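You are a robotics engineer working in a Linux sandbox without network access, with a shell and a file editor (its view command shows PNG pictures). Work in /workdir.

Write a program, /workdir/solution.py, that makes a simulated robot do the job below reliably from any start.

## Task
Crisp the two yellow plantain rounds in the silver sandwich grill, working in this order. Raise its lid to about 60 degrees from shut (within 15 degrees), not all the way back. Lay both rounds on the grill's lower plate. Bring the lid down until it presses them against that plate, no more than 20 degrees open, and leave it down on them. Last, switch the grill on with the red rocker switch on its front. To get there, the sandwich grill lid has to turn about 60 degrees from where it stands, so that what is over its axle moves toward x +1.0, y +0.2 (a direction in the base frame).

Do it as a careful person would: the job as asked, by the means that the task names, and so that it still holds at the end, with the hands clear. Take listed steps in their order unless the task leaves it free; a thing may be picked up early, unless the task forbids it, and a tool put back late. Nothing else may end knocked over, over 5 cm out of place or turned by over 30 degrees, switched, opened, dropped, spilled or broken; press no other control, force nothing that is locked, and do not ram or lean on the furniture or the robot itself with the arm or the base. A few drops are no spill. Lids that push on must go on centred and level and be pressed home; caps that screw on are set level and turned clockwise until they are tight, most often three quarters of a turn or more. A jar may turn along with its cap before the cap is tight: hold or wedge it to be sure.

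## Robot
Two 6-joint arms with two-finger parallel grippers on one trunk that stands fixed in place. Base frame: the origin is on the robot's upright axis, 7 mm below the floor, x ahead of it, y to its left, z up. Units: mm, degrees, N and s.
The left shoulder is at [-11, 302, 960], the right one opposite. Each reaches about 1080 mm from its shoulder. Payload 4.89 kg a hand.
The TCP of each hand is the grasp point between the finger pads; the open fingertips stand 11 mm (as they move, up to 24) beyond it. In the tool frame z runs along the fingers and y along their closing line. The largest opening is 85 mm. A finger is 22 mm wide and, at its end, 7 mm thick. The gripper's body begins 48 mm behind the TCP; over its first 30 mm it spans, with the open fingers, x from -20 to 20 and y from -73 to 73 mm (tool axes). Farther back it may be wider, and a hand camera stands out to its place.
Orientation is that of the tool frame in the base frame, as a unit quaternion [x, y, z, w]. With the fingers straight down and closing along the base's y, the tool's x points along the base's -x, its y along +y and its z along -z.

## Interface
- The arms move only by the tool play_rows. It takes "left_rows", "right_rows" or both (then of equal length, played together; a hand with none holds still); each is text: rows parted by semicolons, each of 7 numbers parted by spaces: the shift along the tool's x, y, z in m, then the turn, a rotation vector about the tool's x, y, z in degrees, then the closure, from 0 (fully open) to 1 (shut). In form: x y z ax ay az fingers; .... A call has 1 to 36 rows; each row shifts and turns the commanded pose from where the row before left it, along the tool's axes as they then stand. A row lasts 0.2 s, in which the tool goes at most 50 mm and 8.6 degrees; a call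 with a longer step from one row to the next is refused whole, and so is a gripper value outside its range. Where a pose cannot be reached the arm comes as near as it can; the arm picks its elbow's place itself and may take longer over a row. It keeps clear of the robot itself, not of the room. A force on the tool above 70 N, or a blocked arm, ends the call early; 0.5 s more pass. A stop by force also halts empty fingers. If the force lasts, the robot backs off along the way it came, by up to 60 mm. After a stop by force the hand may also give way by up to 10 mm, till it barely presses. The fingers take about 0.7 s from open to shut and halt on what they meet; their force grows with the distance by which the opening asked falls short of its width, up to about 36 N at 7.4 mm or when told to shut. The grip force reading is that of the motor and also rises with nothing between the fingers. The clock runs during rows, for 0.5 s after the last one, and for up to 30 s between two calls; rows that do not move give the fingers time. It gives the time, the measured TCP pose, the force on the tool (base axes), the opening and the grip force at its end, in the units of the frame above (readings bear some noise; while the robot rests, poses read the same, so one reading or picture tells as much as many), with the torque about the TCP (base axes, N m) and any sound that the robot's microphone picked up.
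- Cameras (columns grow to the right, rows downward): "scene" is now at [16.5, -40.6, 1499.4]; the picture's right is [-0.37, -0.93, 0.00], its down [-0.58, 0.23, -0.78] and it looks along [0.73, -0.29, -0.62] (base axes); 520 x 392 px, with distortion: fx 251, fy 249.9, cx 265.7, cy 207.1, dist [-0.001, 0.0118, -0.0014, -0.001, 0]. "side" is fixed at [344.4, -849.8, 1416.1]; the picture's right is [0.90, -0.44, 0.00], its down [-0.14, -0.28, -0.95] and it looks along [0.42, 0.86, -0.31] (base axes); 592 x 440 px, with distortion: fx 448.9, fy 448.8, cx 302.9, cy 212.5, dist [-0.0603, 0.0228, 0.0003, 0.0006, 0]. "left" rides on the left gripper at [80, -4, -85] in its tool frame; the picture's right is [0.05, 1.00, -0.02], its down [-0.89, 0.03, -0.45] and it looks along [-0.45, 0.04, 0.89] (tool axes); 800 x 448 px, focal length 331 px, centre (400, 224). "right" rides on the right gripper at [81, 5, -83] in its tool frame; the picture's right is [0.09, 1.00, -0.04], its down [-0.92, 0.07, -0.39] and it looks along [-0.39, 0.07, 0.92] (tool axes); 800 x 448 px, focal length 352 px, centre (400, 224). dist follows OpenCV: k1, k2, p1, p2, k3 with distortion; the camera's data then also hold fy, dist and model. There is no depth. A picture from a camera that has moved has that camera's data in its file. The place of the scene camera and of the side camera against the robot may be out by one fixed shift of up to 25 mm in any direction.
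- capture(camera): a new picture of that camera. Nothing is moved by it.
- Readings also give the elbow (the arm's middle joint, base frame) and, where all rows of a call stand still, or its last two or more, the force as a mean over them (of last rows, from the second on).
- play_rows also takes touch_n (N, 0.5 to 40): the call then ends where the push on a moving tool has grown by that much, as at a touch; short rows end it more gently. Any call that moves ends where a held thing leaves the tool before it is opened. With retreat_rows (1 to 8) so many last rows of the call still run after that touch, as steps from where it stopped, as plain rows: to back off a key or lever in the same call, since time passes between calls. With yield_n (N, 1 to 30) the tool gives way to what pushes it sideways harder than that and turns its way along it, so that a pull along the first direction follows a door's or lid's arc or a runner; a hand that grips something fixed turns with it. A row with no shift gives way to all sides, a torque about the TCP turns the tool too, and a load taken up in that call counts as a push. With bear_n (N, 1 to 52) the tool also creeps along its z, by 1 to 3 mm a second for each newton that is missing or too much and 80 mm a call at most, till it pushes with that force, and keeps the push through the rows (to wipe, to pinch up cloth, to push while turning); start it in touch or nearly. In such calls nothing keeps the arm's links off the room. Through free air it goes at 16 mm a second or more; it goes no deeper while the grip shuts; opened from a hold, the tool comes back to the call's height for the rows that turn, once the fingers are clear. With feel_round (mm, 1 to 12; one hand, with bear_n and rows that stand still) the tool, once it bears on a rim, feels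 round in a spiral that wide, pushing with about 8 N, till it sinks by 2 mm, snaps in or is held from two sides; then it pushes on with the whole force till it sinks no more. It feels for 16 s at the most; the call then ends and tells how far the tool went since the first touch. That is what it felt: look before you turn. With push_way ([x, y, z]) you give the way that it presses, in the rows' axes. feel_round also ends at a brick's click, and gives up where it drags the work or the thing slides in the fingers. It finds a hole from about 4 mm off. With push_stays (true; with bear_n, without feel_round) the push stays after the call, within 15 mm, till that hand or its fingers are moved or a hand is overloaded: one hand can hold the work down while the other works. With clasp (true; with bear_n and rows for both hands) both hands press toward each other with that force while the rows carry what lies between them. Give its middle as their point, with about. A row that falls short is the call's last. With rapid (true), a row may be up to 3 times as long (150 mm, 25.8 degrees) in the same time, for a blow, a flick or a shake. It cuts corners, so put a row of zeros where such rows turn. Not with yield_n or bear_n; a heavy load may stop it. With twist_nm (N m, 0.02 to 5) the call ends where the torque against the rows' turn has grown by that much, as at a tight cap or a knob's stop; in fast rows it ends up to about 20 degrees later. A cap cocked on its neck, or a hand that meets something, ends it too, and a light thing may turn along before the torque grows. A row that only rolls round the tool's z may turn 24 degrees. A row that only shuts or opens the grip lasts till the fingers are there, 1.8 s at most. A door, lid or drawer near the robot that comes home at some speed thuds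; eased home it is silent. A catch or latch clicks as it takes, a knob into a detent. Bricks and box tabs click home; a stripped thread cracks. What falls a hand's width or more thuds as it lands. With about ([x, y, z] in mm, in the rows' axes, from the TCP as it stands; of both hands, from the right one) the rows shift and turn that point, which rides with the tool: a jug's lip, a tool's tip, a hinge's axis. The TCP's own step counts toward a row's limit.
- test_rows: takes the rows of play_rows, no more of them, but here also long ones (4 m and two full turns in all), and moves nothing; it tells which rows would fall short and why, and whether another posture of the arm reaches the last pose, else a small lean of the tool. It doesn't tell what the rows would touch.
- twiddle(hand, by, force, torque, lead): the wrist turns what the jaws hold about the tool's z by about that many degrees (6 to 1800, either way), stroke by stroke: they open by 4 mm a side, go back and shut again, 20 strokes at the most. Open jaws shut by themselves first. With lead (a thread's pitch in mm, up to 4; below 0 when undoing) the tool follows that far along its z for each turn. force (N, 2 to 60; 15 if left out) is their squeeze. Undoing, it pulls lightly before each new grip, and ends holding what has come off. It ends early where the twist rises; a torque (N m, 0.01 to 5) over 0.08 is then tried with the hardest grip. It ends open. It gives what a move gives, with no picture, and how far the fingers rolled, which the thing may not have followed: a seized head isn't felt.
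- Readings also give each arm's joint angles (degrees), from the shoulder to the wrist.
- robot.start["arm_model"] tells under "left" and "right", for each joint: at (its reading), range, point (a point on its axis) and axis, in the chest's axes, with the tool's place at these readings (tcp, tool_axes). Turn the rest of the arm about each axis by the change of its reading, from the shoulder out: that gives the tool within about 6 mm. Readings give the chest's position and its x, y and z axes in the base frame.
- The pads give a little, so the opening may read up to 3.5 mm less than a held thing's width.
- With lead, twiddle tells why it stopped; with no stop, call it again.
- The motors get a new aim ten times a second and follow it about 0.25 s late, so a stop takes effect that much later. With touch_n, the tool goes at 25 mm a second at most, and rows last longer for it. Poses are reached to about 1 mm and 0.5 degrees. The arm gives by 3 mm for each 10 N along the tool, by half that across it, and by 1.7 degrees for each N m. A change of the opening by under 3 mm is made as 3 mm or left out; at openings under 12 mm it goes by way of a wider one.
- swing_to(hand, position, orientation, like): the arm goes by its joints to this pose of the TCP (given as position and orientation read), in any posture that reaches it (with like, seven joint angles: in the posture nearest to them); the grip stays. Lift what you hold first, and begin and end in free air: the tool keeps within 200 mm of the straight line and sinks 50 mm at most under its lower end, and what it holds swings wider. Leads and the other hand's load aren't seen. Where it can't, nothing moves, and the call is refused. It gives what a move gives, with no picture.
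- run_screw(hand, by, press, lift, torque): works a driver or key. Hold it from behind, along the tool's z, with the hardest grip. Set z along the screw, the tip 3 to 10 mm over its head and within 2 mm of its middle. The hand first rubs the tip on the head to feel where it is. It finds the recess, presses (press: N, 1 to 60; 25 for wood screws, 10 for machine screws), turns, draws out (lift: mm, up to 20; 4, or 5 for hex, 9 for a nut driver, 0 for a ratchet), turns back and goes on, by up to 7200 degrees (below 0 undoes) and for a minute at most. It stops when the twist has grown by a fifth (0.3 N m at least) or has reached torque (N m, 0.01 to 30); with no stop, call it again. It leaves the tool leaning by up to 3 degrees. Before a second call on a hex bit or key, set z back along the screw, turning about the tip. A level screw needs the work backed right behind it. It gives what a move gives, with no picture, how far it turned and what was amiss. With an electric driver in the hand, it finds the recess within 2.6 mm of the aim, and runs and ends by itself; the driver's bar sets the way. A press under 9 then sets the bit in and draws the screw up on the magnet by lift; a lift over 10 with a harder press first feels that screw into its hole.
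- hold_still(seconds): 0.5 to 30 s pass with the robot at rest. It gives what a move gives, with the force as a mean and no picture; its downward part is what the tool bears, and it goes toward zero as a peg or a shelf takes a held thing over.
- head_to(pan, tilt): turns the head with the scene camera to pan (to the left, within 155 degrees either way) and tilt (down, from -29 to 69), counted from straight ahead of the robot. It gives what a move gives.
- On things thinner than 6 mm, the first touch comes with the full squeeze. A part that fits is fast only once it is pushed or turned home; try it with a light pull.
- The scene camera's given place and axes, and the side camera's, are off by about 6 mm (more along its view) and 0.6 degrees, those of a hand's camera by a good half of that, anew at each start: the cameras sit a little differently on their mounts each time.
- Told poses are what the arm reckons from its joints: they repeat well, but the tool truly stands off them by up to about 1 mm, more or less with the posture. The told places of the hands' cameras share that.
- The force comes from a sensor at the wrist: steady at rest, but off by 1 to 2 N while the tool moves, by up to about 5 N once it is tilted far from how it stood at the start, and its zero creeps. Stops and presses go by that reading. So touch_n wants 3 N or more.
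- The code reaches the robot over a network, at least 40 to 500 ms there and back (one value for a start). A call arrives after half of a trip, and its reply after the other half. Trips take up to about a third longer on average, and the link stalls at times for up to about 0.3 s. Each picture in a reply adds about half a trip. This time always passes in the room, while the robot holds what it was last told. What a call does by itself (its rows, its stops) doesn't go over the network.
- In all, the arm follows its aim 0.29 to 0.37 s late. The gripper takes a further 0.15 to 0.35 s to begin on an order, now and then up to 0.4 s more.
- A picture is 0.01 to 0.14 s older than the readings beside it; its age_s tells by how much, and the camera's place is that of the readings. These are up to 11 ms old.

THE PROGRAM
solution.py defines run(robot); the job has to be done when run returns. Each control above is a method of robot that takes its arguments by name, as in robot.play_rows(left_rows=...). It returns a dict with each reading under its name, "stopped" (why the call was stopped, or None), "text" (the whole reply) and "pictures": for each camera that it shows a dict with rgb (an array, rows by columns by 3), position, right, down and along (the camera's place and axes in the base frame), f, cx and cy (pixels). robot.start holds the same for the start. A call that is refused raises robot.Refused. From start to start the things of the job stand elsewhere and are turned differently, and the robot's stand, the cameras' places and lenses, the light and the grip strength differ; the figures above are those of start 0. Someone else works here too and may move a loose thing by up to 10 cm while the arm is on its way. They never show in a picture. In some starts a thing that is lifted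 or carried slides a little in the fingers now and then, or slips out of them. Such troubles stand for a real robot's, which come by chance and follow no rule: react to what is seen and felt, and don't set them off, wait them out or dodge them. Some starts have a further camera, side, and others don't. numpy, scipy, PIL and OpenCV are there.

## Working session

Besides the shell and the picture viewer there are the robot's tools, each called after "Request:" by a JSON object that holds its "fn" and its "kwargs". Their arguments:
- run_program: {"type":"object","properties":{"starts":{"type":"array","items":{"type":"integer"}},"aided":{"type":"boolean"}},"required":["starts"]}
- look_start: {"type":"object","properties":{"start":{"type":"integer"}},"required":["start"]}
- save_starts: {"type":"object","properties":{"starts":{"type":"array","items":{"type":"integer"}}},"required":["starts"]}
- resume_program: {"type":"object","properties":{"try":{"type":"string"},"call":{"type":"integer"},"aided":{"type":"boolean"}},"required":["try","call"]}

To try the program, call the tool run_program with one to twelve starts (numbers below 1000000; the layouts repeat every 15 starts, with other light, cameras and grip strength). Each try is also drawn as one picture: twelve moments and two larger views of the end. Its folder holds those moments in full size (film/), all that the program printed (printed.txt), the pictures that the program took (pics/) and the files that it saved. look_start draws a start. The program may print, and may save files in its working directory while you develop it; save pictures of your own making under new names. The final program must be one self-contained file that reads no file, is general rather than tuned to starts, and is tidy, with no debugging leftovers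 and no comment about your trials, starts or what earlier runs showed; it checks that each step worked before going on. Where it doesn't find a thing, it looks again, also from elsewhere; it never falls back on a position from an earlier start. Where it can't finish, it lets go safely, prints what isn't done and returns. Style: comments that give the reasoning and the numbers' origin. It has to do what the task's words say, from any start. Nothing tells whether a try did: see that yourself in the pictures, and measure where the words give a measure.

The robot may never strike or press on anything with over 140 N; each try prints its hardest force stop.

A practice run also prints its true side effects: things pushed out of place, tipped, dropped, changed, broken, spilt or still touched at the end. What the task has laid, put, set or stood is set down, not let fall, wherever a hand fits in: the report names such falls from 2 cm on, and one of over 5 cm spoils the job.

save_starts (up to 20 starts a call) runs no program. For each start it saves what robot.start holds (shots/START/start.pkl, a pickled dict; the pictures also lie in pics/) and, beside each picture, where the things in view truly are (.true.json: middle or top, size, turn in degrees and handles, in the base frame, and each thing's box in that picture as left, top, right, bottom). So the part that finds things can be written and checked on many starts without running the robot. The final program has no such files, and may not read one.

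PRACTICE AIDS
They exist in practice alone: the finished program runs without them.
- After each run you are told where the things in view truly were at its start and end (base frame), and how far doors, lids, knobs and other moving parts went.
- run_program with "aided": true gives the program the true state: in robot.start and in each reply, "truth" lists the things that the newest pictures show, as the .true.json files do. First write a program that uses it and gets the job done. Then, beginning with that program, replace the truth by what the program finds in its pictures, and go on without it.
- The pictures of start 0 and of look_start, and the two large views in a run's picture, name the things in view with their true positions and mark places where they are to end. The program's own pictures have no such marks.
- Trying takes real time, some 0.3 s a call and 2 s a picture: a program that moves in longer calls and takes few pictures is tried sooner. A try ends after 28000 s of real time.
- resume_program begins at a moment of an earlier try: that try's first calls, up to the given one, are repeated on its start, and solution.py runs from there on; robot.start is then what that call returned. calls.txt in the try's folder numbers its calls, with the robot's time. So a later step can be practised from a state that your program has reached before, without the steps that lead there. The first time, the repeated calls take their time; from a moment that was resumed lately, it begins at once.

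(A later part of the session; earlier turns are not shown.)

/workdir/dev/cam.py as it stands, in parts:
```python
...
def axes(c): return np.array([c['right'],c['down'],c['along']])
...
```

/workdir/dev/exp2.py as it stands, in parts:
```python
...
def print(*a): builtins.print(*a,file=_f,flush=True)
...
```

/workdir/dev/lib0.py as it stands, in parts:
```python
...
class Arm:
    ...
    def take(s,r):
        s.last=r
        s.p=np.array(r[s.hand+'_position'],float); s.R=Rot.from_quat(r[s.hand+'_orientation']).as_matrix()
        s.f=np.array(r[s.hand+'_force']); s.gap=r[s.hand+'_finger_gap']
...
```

View /workdir/pics/m.png

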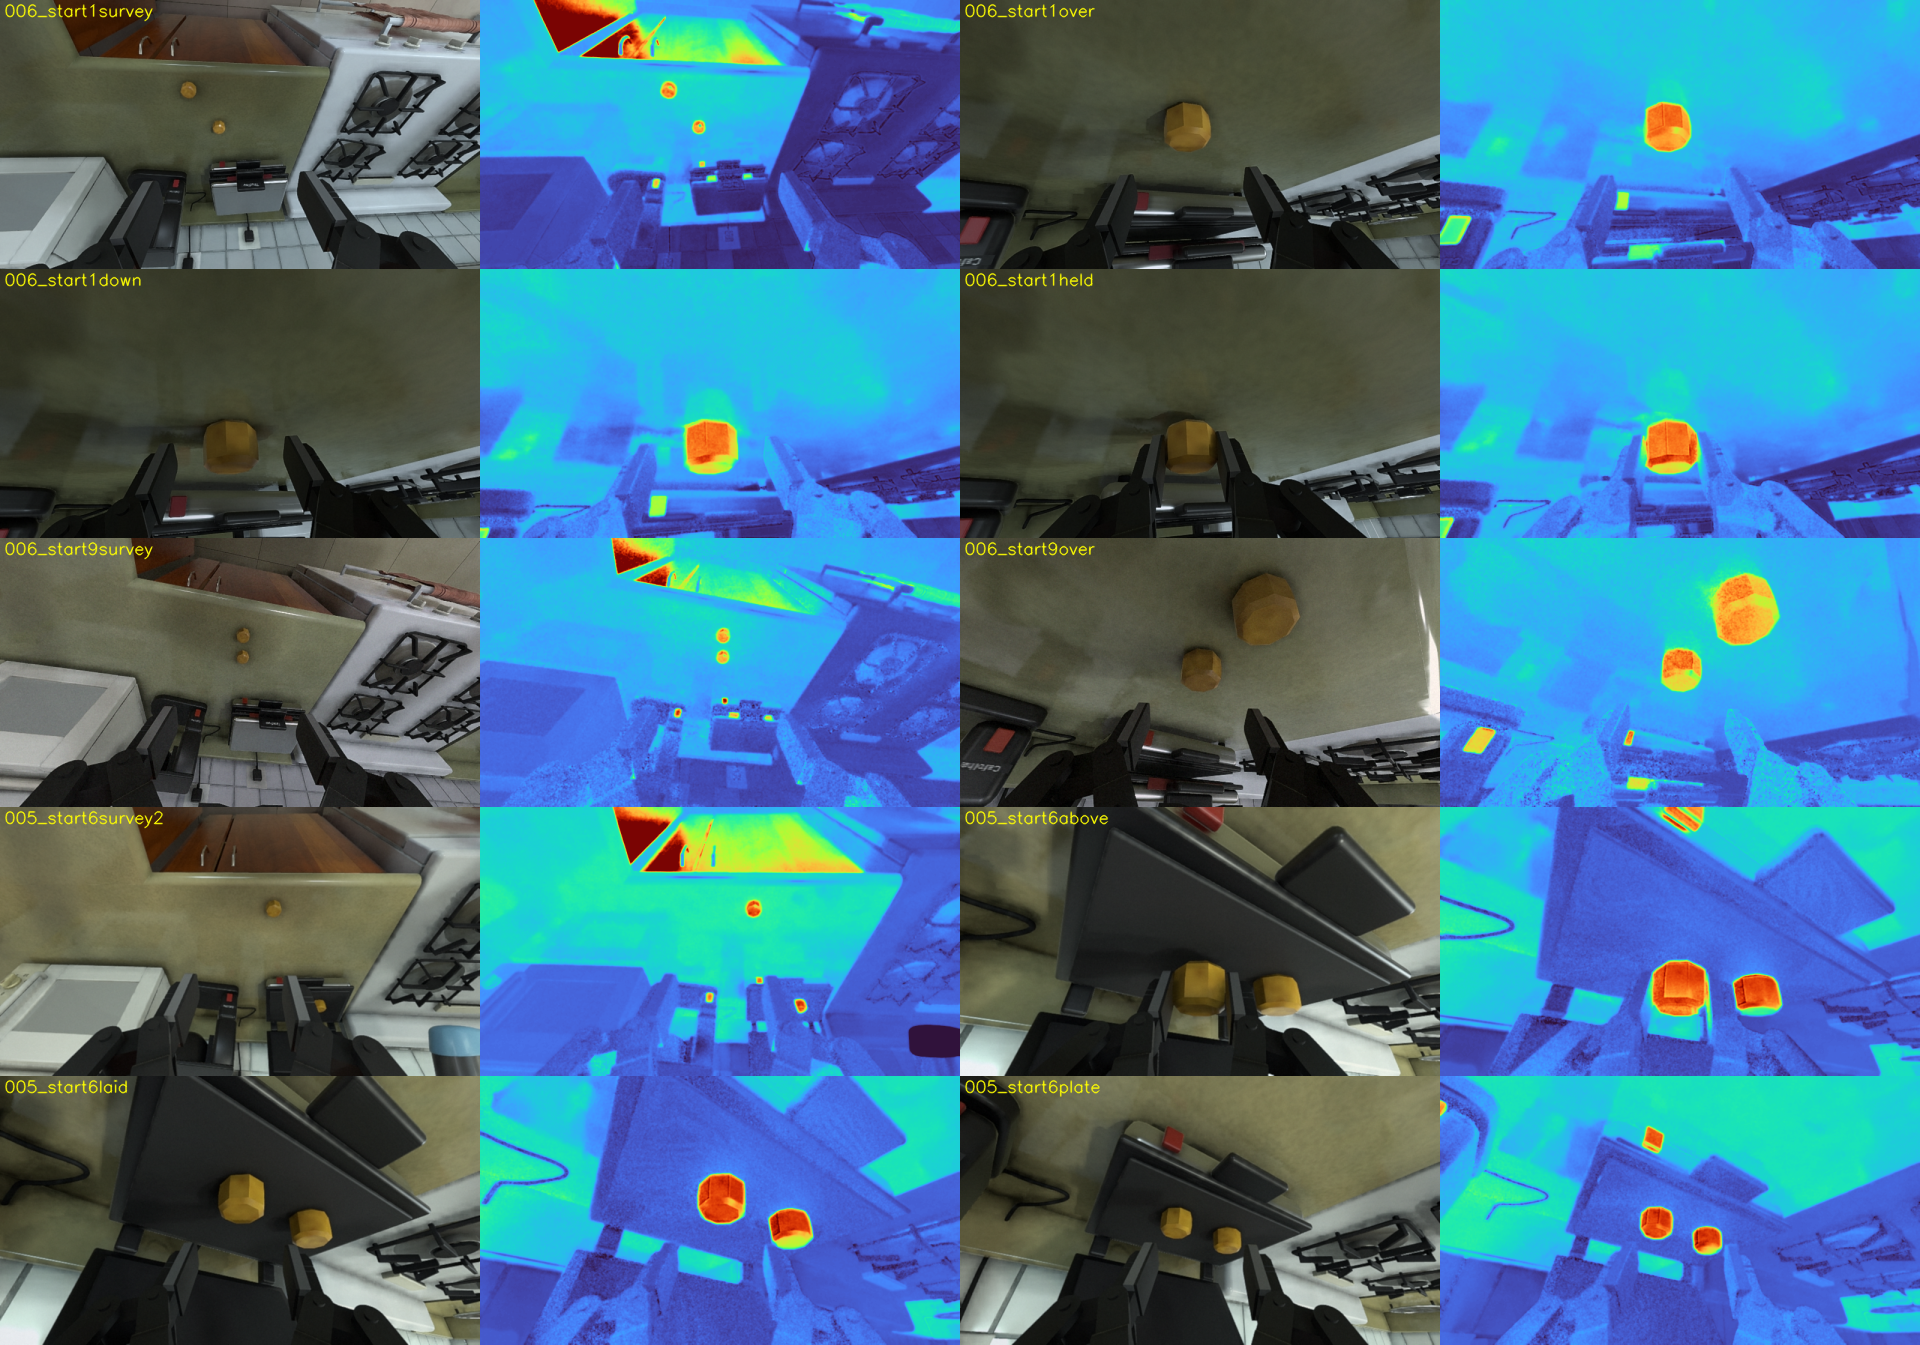

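```bash
cd /workdir/dev; cat > per.py <<'E'
import itertools
import cv2
import numpy as np
from scipy.ndimage import map_coordinates
from scipy.optimize import least_squares
from scipy.spatial.transform import Rotation

def turn(axis, degrees):
    return Rotation.from_euler(axis, degrees, degrees=True).as_matrix()

def corners(xs, ys, zs):
    return np.array(list(itertools.product(xs, ys, zs)), float)

STRIP = corners((-207, -203), (-70, 70), (7, 20))
ROCKER = corners((-216.5, -208), (-93, -77), (-56, -34))
FINGER_EDGES = [((11, 1.55, -24), (11, 1.55, 2), (0, 1, 0), 16),
                ((11, 6.7, -24), (11, 6.7, -6), (0, -1, 0), 12),
                ((11, 2.8, -26.4), (11, 6.2, -26.4), (0, 0, 1), 5),
                ((-5, 0, 11), (5, 0, 11), (0, 0, 1), 6),
                ((-10.75, 0, -20), (-10.75, 0, 2), (-1, 0, 0), 8),
                ((10, 0.5, 9.1), (10, 1.3, 9.1), (0, 0, 1), 2),
                ((0, 0, -26.4), (9, 0, -26.4), (0, 0, 1), 6)]
COMPASS = np.array([(np.cos(a), np.sin(a)) for a in np.radians(np.arange(0, 360, 15))])

class Camera:
    def __init__(self, picture, mount):
        told = np.array([picture[k] for k in ("right", "down", "along")], float)
        self.origin = np.array(picture["position"]) + mount[:3] @ told
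        self.axes = Rotation.from_rotvec(mount[3:], degrees=True).as_matrix() @ told
        self.focal, self.middle = picture["f"], np.array([picture["cx"], picture["cy"]])
        self.rgb = picture["rgb"]

    def project(self, points):
        local = (points - self.origin) @ self.axes.T
        return local[..., :2] / np.maximum(local[..., 2:], 1) * self.focal + self.middle

    def at_height(self, pixel, z):
        ray = np.append((pixel - self.middle) / self.focal, 1) @ self.axes
        return self.origin + ray * (z - self.origin[2]) / min(ray[2], -1e-3)

def sample(image, pixels):
    return map_coordinates(image, [pixels[..., 1], pixels[..., 0]], order=1, mode="nearest")

def fit_mount(picture, grey, tcp, axes, gap):
    points, along, lighter = [], [], []
    for side in (1, -1):
        mirror = np.array([1, side, 1])
        for first, last, light, count in FINGER_EDGES:
            points += list((np.linspace(first, last, count) + (0, gap / 2, 0)) * mirror)
            along += [np.sign(np.subtract(last, first)) * mirror] * count
            lighter += [light * mirror] * count
    points, along, lighter = (np.array(v) @ axes.T for v in (points, along, lighter))
    points += tcp
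    view = Camera(picture, np.zeros(6))
    pixels = view.project(points)
    across = (view.project(points + along) - pixels)[:, ::-1] * (-1, 1)
    across /= np.linalg.norm(across, axis=1, keepdims=True)
    across *= np.sign(np.sum(across * (view.project(points + lighter) - pixels), 1, keepdims=True))
    grey = cv2.GaussianBlur(grey.astype(np.float32), (0, 0), 0.8)
    log = np.log(grey + 8)
    shifts = corners(np.arange(-10, 10.1, .8), np.arange(-12, 12.1, .8), np.arange(-18, 18.1, 1.2))
    pixels = view.project(points - (shifts @ view.axes)[:, None])
    score = np.tanh((sample(log, pixels + 2 * across) - sample(log, pixels - 2 * across)) / 0.4).mean(1)
    mount = np.r_[shifts[score.argmax()], 0, 0, 0]
    for reach in (4, 2.5):
        steps = np.arange(-reach, reach + 0.01, 0.1)[:, None, None]
        pixels = Camera(picture, mount).project(points)
        rise = sample(grey, pixels + (steps + 1) * across) - sample(grey, pixels + (steps - 1) * across)
        weight = np.clip(rise - 0.6 * rise.max(0), 1e-9, None)[..., None]
        seen = pixels + (weight * steps).sum(0) / weight.sum(0) * across
        clear = rise.max(0) > 5
        def misfit(m):
            off = np.sum((Camera(picture, m).project(points) - seen) * across, 1)
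            return np.r_[off[clear] / 0.4, m[3:] / 0.25]
        fit = least_squares(misfit, mount, loss="soft_l1"); mount = fit.x
    return mount, score.max(), clear.mean(), np.median(np.abs(fit.fun))*.4

def patches(mask, least, most):
    count, labels, stats, _ = cv2.connectedComponentsWithStats(mask.astype(np.uint8))
    for k in range(1, count):
        x, y, w, h, area = stats[k]
        if least <= area <= most and x > 0 and y > 0 and x + w < mask.shape[1] and y + h < mask.shape[0]:
            pad = 3 + int(0.35 * np.sqrt(area))
            window = np.s_[max(y - pad, 0):y + h + pad, max(x - pad, 0):x + w + pad]
            yield window, labels[window] == k

def outline(strength, seed, window, level=0.5):
    fine = cv2.resize(strength, None, fx=4, fy=4, interpolation=cv2.INTER_LINEAR) > level * np.median(strength[seed])
    fine = cv2.morphologyEx(fine.astype(np.uint8), cv2.MORPH_OPEN, np.ones((7, 7), np.uint8))
    _, labels = cv2.connectedComponents(fine)
    votes = np.bincount(labels[2::4, 2::4][seed], minlength=2)[1:]
    if not votes.any():
        return None
    rims, _ = cv2.findContours((labels == 1 + votes.argmax()).astype(np.uint8), cv2.RETR_EXTERNAL, cv2.CHAIN_APPROX_SIMPLE)
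    return ((cv2.convexHull(rims[0])[:, 0] - 1.5) / 4 + (window[1].start, window[0].start)).astype(np.float32)

def middle(hull):
    m = cv2.moments(hull)
    return np.array([m["m10"], m["m01"]]) / m["m00"]

def channels(view):
    return cv2.split(cv2.GaussianBlur(view.rgb.astype(np.float32), (0, 0), 0.7) + 8)

def red_marks(view):
    r, g, b = channels(view)
    cast = np.median(r / g)
    redness = np.log(r / g / cast)
    orange = np.log(g / b / np.median(g / b))
    strength = r - cast * g
    hulls = [outline(strength[w], seed, w) for w, seed in patches((redness > 0.3) & (orange < 0.7 * redness), 8, 20000)]
    return [h for h in hulls if h is not None]

def extent(pixels):
    return (pixels @ COMPASS.T).max(0)
E
cat > data.py <<'E'
from per import *
import pickle,glob,os
np.set_printoptions(suppress=True,precision=2,linewidth=200)
def gt(tr):
    lid=[t for t in tr if t['name']=='sandwich grill lid'][0]
    d=np.array(lid['pivot'])-np.array(lid['handles'][0])
    return np.array(lid['pivot']),np.degrees(np.arctan2(d[1],d[0]))
def load(pat='../runs/00[456]*/log.pkl',verbose=False):
    out=[]
    for f in sorted(glob.glob(pat)):
        L=pickle.load(open(f,'rb'));S=L[0][1];P,yaw=gt(S['truth'])
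        cf=f[:-7]+'mount.pkl'
        if os.path.exists(cf) and not verbose: M=pickle.load(open(cf,'rb'))
        else:
            M={}
            for h in('left','right'):
                pics=[S['pictures'][h]]+[d['pic'] for t,d in L[1:] if d['hand']==h and d['gap']>84.5][:1]
                grey=np.mean([p['rgb'].mean(2) for p in pics],0)
                o=fit_mount(pics[0],grey,np.array(S[h+'_position']),Rotation.from_quat(S[h+'_orientation']).as_matrix(),S[h+'_finger_gap']);M[h]=o[0]
                if verbose: print(f,h,len(pics),o[0],np.round(o[1:],2))
            pickle.dump(M,open(cf,'wb'))
        for t,d in L[1:]: d['view']=Camera(d['pic'],M[d['hand']]);d['tag']=t
        out.append(dict(name=f[8:-8],P=P,yaw=yaw,shots=[d for t,d in L[1:]],start=S,M=M))
    return out
if __name__=='__main__':
    import time;t=time.time();load(verbose=True);print(time.time()-t)
E
python3 data.py
```

```text
../runs/004_start3/log.pkl left 2 [ 3.39 -1.27 -1.05  0.24 -0.12  0.35] [0.79 0.91 0.06]
../runs/004_start3/log.pkl right 2 [ 3.6  -3.66  0.69 -0.18  0.1   0.08] [0.81 0.94 0.12]
../runs/005_start0/log.pkl left 2 [ 1.24 -1.14  2.29 -0.07 -0.29  0.08] [0.85 0.97 0.07]
../runs/005_start0/log.pkl right 2 [-4.99  1.14 -6.58 -0.09  0.12  0.39] [0.83 1.   0.07]
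../runs/005_start1/log.pkl left 2 [ 1.49 -0.41 -2.23 -0.18 -0.24  0.15] [0.88 0.96 0.07]
../runs/005_start1/log.pkl right 2 [ 5.02 -0.59  8.08 -0.4   0.06  0.09] [0.8  0.94 0.06]
../runs/005_start11/log.pkl left 2 [ 2.03  1.8  -1.98 -0.3   0.09 -0.07] [0.85 0.99 0.19]
../runs/005_start11/log.pkl right 2 [-2.04 -1.09  0.92  0.11 -0.41  0.26] [0.87 0.95 0.05]
../runs/005_start14/log.pkl left 2 [-0.02 -1.71 -6.38 -0.38  0.03 -0.07] [0.81 0.95 0.2 ]
../runs/005_start14/log.pkl right 2 [ 2.14 -1.09 -2.74  0.06 -0.01 -0.04] [0.88 0.98 0.07]
../runs/005_start6/log.pkl left 2 [ 2.79  0.86 -3.37 -0.   -0.2   0.02] [0.85 0.97 0.06]
../runs/005_start6/log.pkl right 2 [ 0.48 -0.17 -6.78  0.07  0.04  0.39] [0.86 1.   0.11]
../runs/005_start9/log.pkl left 2 [-0.9   0.99 -0.7   0.13 -0.46 -0.32] [0.81 0.95 0.07]
../runs/005_start9/log.pkl right 2 [-2.12  0.15 -2.02 -0.   -0.29  0.07] [0.84 0.96 0.06]
../runs/006_start0/log.pkl left 2 [ 1.14 -1.1   2.28 -0.09 -0.33  0.1 ] [0.82 0.95 0.08]
../runs/006_start0/log.pkl right 2 [-5.02  1.14 -6.59 -0.09  0.11  0.4 ] [0.83 1.   0.07]
../runs/006_start1/log.pkl left 2 [ 1.34 -0.45 -2.19 -0.15 -0.3   0.18] [0.88 0.98 0.07]
../runs/006_start1/log.pkl right 2 [ 5.05 -0.57  8.08 -0.41  0.08  0.08] [0.8  0.94 0.06]
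../runs/006_start11/log.pkl left 2 [ 2.12  1.76 -1.97 -0.26  0.14 -0.07] [0.81 0.95 0.18]
../runs/006_start11/log.pkl right 2 [-2.06 -1.09  0.92  0.11 -0.41  0.27] [0.87 0.95 0.05]
../runs/006_start14/log.pkl left 2 [-0.06 -1.78 -6.34 -0.34  0.02 -0.05] [0.82 0.95 0.19]
../runs/006_start14/log.pkl right 2 [ 2.08 -1.09 -2.74  0.05 -0.03 -0.03] [0.87 0.95 0.07]
../runs/006_start2/log.pkl left 2 [-2.33 -3.96  5.19 -0.05  0.06  0.02] [0.82 0.96 0.11]
../runs/006_start2/log.pkl right 2 [-0.35 -1.8  -6.1  -0.18 -0.16  0.02] [0.85 1.   0.07]
../runs/006_start4/log.pkl left 2 [ 2.34  1.64 -5.18 -0.15 -0.13  0.32] [0.83 0.96 0.14]
../runs/006_start4/log.pkl right 2 [ 0.13  0.27  3.49  0.16 -0.39 -0.24] [0.78 0.94 0.06]
../runs/006_start5/log.pkl left 2 [ 3.24  1.15  3.78 -0.35  0.2   0.  ] [0.83 0.95 0.08]
../runs/006_start5/log.pkl right 2 [ 3.41 -3.62  0.07  0.21 -0.05 -0.01] [0.89 1.   0.05]
../runs/006_start9/log.pkl left 2 [-0.73  1.03 -0.71  0.11 -0.39 -0.36] [0.85 0.95 0.07]
../runs/006_start9/log.pkl right 2 [-2.07  0.03 -1.98  0.08 -0.26  0.07] [0.84 0.95 0.06]
8.462255477905273
```

```bash
cd /workdir/dev; cat > g1.py <<'E'
from data import *
D=load()
def lidang(d): 
    l=[t for t in d['truth'] if t['name']=='sandwich grill lid']; return l[0]['now'] if l else None
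def swon(d):
    l=[t for t in d['truth'] if t['name']=='sandwich grill switch']; return l[0]['now'] if l else None
def pts(pose,local): return pose[:3]+local@turn('z',pose[3]).T
def obs(d,pose,ang):
    v=d['view'];H=red_marks(v);m=np.array([middle(h) for h in H])
    want=np.r_[np.array([[-206,57,13.5],[-206,-57,13.5]])@turn('y',ang).T,[[-215,-85,-45]]]
    e=np.linalg.norm(v.project(pts(pose,want))[:,None]-m,axis=2)
    if e.min(1).max()>20: return None
    a,b,c=[H[k] for k in e.argmin(1)]
    return extent(np.r_[a,b]),extent(c)
O=[]
for R in D:
    for d in R['shots']:
        if d['tag'] in('front','look','front2','low2','front3','survey') and lidang(d) is not None:
            try: P,yaw=gt(d['truth'])
            except: continue
            pose=np.r_[P,yaw];o=obs(d,pose,lidang(d))
            if o is None: print('miss',R['name'],d['tag'],d['hand']);continue
            O.append((R['name'],d,pose,lidang(d),swon(d),o))
def model(m,sw):
    S=corners((m[0],m[1]),(-m[2],m[2]),(m[3],m[4]))
    K=corners((m[5],m[6]),(-m[7],m[7]),(-m[8],m[8]))@turn('y',-sw).T+[-212.5,m[9],m[10]]
    return S,K
def res(m,pose,ang,sw,v,o):
    S,K=model(m,sw);k=pts(pose,K)
    dist=(k.mean(0)-v.origin)@v.axes[2]
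    return np.r_[extent(v.project(pts(pose,S@turn('y',ang).T)))+m[12]-o[0],extent(v.project(k))+m[11]*v.focal/dist+m[12]-o[1]]
m0=np.array([-207,-203,70,7,20,-3,3,7,10,-85,-45,1,.3])
C=[x for x in O if x[1]['tag']!='survey']
f=least_squares(lambda m:np.concatenate([res(m,p,a,s,d['view'],o) for n,d,p,a,s,o in C]+[(m-m0)*.3]),m0,loss='soft_l1');m=f.x;print(m,np.std(f.fun))
for n,d,p,a,s,o in O:
    if s is None: s=-7
    f=least_squares(lambda x:res(m,x,a,s,d['view'],o),p,loss='soft_l1',f_scale=.5)
    e=turn('z',p[3]).T@(pts(f.x,np.array([-215,0,0.]))-pts(p,np.array([-215,0,0.])))
    f2=least_squares(lambda x:res(m,x,x[4],s,d['view'],o),np.r_[p,a],loss='soft_l1',f_scale=.5)
    e2=turn('z',p[3]).T@(pts(f2.x,np.array([-215,0,0.]))-pts(p,np.array([-215,0,0.])))
    print(n,d['tag'],d['hand'],e,round(f.x[3]-p[3],2),'rms',np.std(f.fun).round(2),'| free lid',e2,round(f2.x[3]-p[3],2),round(f2.x[4],2),a)
E
python3 g1.py
```

```text
miss 004_start3 look left
miss 005_start0 survey right
miss 005_start0 look left
miss 005_start0 low2 right
miss 005_start1 look left
miss 005_start1 low2 right
miss 005_start11 look left
miss 005_start14 look left
miss 005_start14 low2 right
miss 005_start6 look left
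miss 005_start9 look left
miss 006_start0 survey right
miss 006_start1 survey left
miss 006_start11 survey left
miss 006_start14 survey left
miss 006_start2 survey left
miss 006_start4 survey left
miss 006_start5 survey left
miss 006_start9 survey left
[-213.12 -210.12   69.69    5.26   18.65   -3.66   -0.4     6.76    8.55  -84.73  -45.04    2.12   -0.51] 1.131426779643251
004_start3 survey right [-4.65 -0.27  2.91] -0.27 rms 0.32 | free lid [-3.87 -0.23  1.54] 0.13 0.28 -0.0
004_start3 survey left [-7.44  7.43  8.49] -0.49 rms 0.54 | free lid [-7.23  7.35  8.77] -0.63 -0.19 -0.0
004_start3 look right [-0.28  0.39 -0.18] -0.29 rms 0.34 | free lid [ 0.09  0.65 -0.71] -0.17 0.09 -0.0
005_start0 survey left [-7.81  6.67  8.06] -0.35 rms 0.42 | free lid [-7.6   6.59  8.19] -0.48 -0.12 -0.0
005_start0 front right [0.04 1.45 0.57] 0.05 rms 0.3 | free lid [0.02 1.51 0.77] -0.07 -0.06 -0.0
005_start0 look right [0.21 1.14 0.8 ] -0.22 rms 0.4 | free lid [ 1.3   1.92 -0.71] 0.2 0.28 -0.0
005_start0 front2 right [0.26 0.71 0.66] 0.43 rms 0.31 | free lid [0.26 0.74 0.76] 0.37 4.97 5.0
005_start0 front3 right [0.12 0.51 0.83] 0.72 rms 0.38 | free lid [0.13 0.64 1.17] 0.49 4.79 4.9
005_start1 survey right [-7.72  0.67  3.61] 0.51 rms 0.43 | free lid [-6.85  0.57  1.68] 1.28 0.49 -0.0
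005_start1 survey left [-12.48  12.59  10.62] 0.06 rms 0.5 | free lid [-12.49  12.6   10.62] 0.06 0.0 -0.0
005_start1 front right [-0.07 -0.39 -1.31] -0.3 rms 0.35 | free lid [-0.06 -0.59 -1.94] 0.06 0.2 -0.0
005_start1 look right [-0.9  -0.98 -0.45] -0.31 rms 0.43 | free lid [-0.72 -0.85 -0.71] -0.24 0.05 -0.0
005_start1 front2 right [-0.48 -0.69 -1.21] 0.25 rms 0.32 | free lid [-0.49 -0.9  -1.75] 0.64 4.67 4.5
005_start1 front3 right [-0.43 -1.17 -0.66] 0.9 rms 0.42 | free lid [-0.43 -1.03 -0.11] 0.63 4.44 4.6
005_start11 survey right [-5.54 -0.85  2.42] 0.12 rms 0.32 | free lid [-5.62 -0.85  2.61] 0.07 -0.04 -0.0
005_start11 survey left [1.12 1.73 0.01] -1.69 rms 0.87 | free lid [3.24 0.51 0.81] -2.64 -1.14 -0.0
005_start11 front right [-1.47  0.03 -0.42] 0.15 rms 0.3 | free lid [-1.44 -0.16 -1.01] 0.5 0.19 -0.0
005_start11 look right [-0.69 -0.07 -0.84] -0.42 rms 0.39 | free lid [ 0.53  0.8  -2.61] 0.1 0.32 -0.0
005_start11 front2 right [-1.4   0.09 -0.62] 0.04 rms 0.29 | free lid [-1.4  -0.04 -1.04] 0.27 0.14 -0.0
005_start11 low2 right [-1.04 -0.09 -0.7 ] 0.23 rms 0.54 | free lid [-0.82  0.47 -0.05] -0.76 -0.21 -0.0
005_start11 front3 right [-1.43  0.06 -0.27] 0.28 rms 0.26 | free lid [-1.45 -0.02 -0.49] 0.41 0.08 -0.0
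005_start14 survey right [-6.8  -0.49  3.33] 0.13 rms 0.34 | free lid [-6.04 -0.51  1.91] 0.62 0.32 -0.0
005_start14 survey left [-14.71  11.99  11.45] -0.03 rms 0.63 | free lid [-15.11  12.21  11.19] 0.15 0.22 -0.0
005_start14 front right [-0.16 -0.13 -0.51] -0.09 rms 0.25 | free lid [-0.15 -0.21 -0.77] 0.06 0.08 -0.0
005_start14 look right [ 0.64  0.29 -0.57] -0.47 rms 0.4 | free lid [ 1.2   0.7  -1.36] -0.25 0.14 -0.0
005_start14 front2 right [ 0.54 -0.51 -0.85] 0.39 rms 0.32 | free lid [ 0.57 -0.64 -1.26] 0.65 5.02 4.9
005_start14 front3 right [-0.45 -0.25 -0.56] 0.24 rms 0.3 | free lid [-0.45 -0.15 -0.28] 0.06 4.71 4.8
005_start6 survey right [-2.32 -0.11 -2.07] 2.29 rms 0.52 | free lid [-0.61  0.11 -4.71] 3.2 0.51 -0.0
005_start6 survey left [-11.17   6.23   8.73] 0.46 rms 0.41 | free lid [-11.13   6.22   8.74] 0.44 -0.02 -0.0
005_start6 front right [-0.83  0.8   1.04] 0.05 rms 0.35 | free lid [-0.83  0.84  1.17] -0.03 -0.04 -0.0
005_start6 look right [-0.33 -0.3   0.58] -0.13 rms 0.42 | free lid [ 0.95  0.53 -1.21] 0.41 0.33 -0.0
005_start6 front2 right [-0.83  0.53  0.9 ] 0.37 rms 0.27 | free lid [-0.83  0.52  0.89] 0.38 4.9 4.9
005_start6 low2 right [ 6.15 -1.16 -0.31] -1.99 rms 1.39 | free lid [ 6.14 -1.19 -0.33] -1.95 4.91 4.9
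005_start6 front3 right [-1.35  0.44  1.06] 0.56 rms 0.35 | free lid [-1.32  0.53  1.3 ] 0.39 4.82 4.9
005_start9 survey right [-7.06 -1.99  3.54] 0.3 rms 0.43 | free lid [-7.48 -2.06  4.29] 0.09 -0.15 -0.0
005_start9 survey left [-9.97  7.4   8.98] -0.22 rms 0.51 | free lid [-9.77  7.31  9.  ] -0.32 -0.08 -0.0
005_start9 front right [-0.17 -0.46  0.64] 0.14 rms 0.26 | free lid [-0.18 -0.45  0.66] 0.13 -0.01 -0.0
005_start9 look right [ 0.58 -0.39 -0.29] -0.13 rms 0.37 | free lid [ 1.55  0.35 -1.7 ] 0.25 0.26 -0.0
005_start9 front2 right [ 0.4  -0.54  0.26] 0.26 rms 0.32 | free lid [ 0.4  -0.53  0.3 ] 0.24 -0.01 -0.0
005_start9 low2 right [ 0.2  -0.71  0.28] 0.57 rms 0.53 | free lid [ 0.23 -0.31  0.81] -0.14 -0.16 -0.0
005_start9 front3 right [-0.45 -0.74  0.8 ] 0.52 rms 0.34 | free lid [-0.46 -0.64  1.17] 0.33 -0.11 -0.0
006_start0 survey left [ 26.54 -16.99 -19.06] -0.49 rms 1.21 | free lid [ 24.47 -15.41 -18.97] 0.08 0.63 -0.0
006_start0 front right [0.2  1.11 0.62] 0.2 rms 0.29 | free lid [0.19 1.17 0.82] 0.08 -0.07 -0.0
006_start0 look right [0.19 1.36 0.74] -0.24 rms 0.46 | free lid [ 1.41  2.26 -1.02] 0.23 0.32 -0.0
006_start0 front3 right [0.03 1.03 0.8 ] 0.56 rms 0.45 | free lid [0.   1.29 1.63] 0.09 -0.26 -0.0
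006_start1 survey right [-8.74 -0.35  4.94] 0.42 rms 0.43 | free lid [-8.09 -0.4   3.6 ] 0.93 0.33 -0.0
006_start1 front right [-1.32 -0.32 -0.39] 0.27 rms 0.29 | free lid [-1.3  -0.48 -0.93] 0.56 0.17 -0.0
006_start1 look right [-1.2  -0.37 -0.02] -0.35 rms 0.4 | free lid [-0.64  0.04 -0.82] -0.11 0.15 -0.0
006_start1 front3 right [-1.37 -0.91 -0.54] 0.5 rms 0.36 | free lid [-1.37 -0.9  -0.5 ] 0.48 -0.01 -0.0
006_start11 survey right [-6.91 -0.87  3.83] -0.01 rms 0.4 | free lid [-6.57 -0.92  2.88] 0.31 0.24 -0.0
006_start11 front right [-1.3   0.03 -0.46] 0.13 rms 0.28 | free lid [-1.28 -0.11 -0.93] 0.41 0.15 -0.0
006_start11 look right [-0.54 -0.1  -0.62] -0.46 rms 0.35 | free lid [ 0.23  0.44 -1.69] -0.13 0.2 -0.0
006_start11 front3 right [-1.38 -0.26 -0.26] 0.62 rms 0.39 | free lid [-1.39 -0.06  0.41] 0.24 -0.22 -0.0
006_start14 survey right [-8.82 -0.65  5.53] -0.29 rms 0.35 | free lid [-8.55 -0.65  5.02] -0.12 0.11 -0.0
006_start14 front right [ 0.32  0.15 -0.83] -0.08 rms 0.32 | free lid [ 0.37 -0.06 -1.53] 0.34 0.22 -0.0
006_start14 look right [ 1.26 -0.22 -0.89] -0.54 rms 0.47 | free lid [ 2.26  0.52 -2.28] -0.13 0.26 -0.0
006_start14 front3 right [ 0.22  0.18 -0.6 ] 0.26 rms 0.29 | free lid [ 0.2   0.25 -0.35] 0.13 -0.08 -0.0
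006_start2 survey right [-4.16  0.36  5.2 ] -0.24 rms 0.41 | free lid [-4.2   0.35  5.26] -0.26 -0.01 -0.0
006_start2 front right [0.14 0.66 1.4 ] -0.02 rms 0.28 | free lid [0.14 0.68 1.46] -0.06 -0.02 -0.0
006_start2 look right [0.36 0.69 0.89] -0.42 rms 0.37 | free lid [0.95 1.11 0.03] -0.18 0.15 -0.0
006_start2 front3 right [0.46 0.69 1.5 ] 0.07 rms 0.4 | free lid [0.42 0.87 2.2 ] -0.27 -0.21 -0.0
006_start4 survey right [-8.4  -0.68  5.07] 0.22 rms 0.47 | free lid [-7.29 -0.61  3.11] 0.92 0.44 -0.0
006_start4 front right [-0.4   0.52  0.07] -0.24 rms 0.24 | free lid [-0.4   0.55  0.16] -0.3 -0.03 -0.0
006_start4 look right [ 0.17  0.28 -0.58] -0.55 rms 0.54 | free lid [ 0.48  0.51 -1.  ] -0.43 0.08 -0.0
006_start4 front3 right [-0.51  0.24 -0.22] 0.3 rms 0.42 | free lid [-0.51  0.37  0.18] 0.07 -0.13 -0.0
006_start5 survey right [-0.74 -0.87 -1.47] 0.94 rms 0.56 | free lid [ 0.64 -0.78 -4.05] 1.81 0.57 -0.0
006_start5 front right [0.12 0.23 0.93] -0.47 rms 0.3 | free lid [0.13 0.16 0.7 ] -0.33 0.07 -0.0
006_start5 look right [ 0.36 -0.8   0.93] -0.71 rms 0.43 | free lid [ 0.8  -0.49  0.28] -0.52 0.12 -0.0
006_start5 front3 right [ 0.16 -0.15  0.87] -0.12 rms 0.4 | free lid [0.13 0.08 1.63] -0.53 -0.24 -0.0
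006_start9 survey right [-9.12 -2.51  7.71] 0.01 rms 0.46 | free lid [-11.19  -2.98  11.11] -0.87 -0.63 -0.0
006_start9 front right [-0.08 -0.28  0.76] 0.18 rms 0.25 | free lid [-0.05 -0.36  0.46] 0.35 0.09 -0.0
006_start9 look right [ 0.47 -0.48  0.3 ] -0.22 rms 0.4 | free lid [ 1.87  0.56 -1.69] 0.31 0.36 -0.0
006_start9 front3 right [ 0.23 -0.51  0.79] 0.39 rms 0.34 | free lid [ 0.2  -0.41  1.18] 0.2 -0.11 -0.0
```

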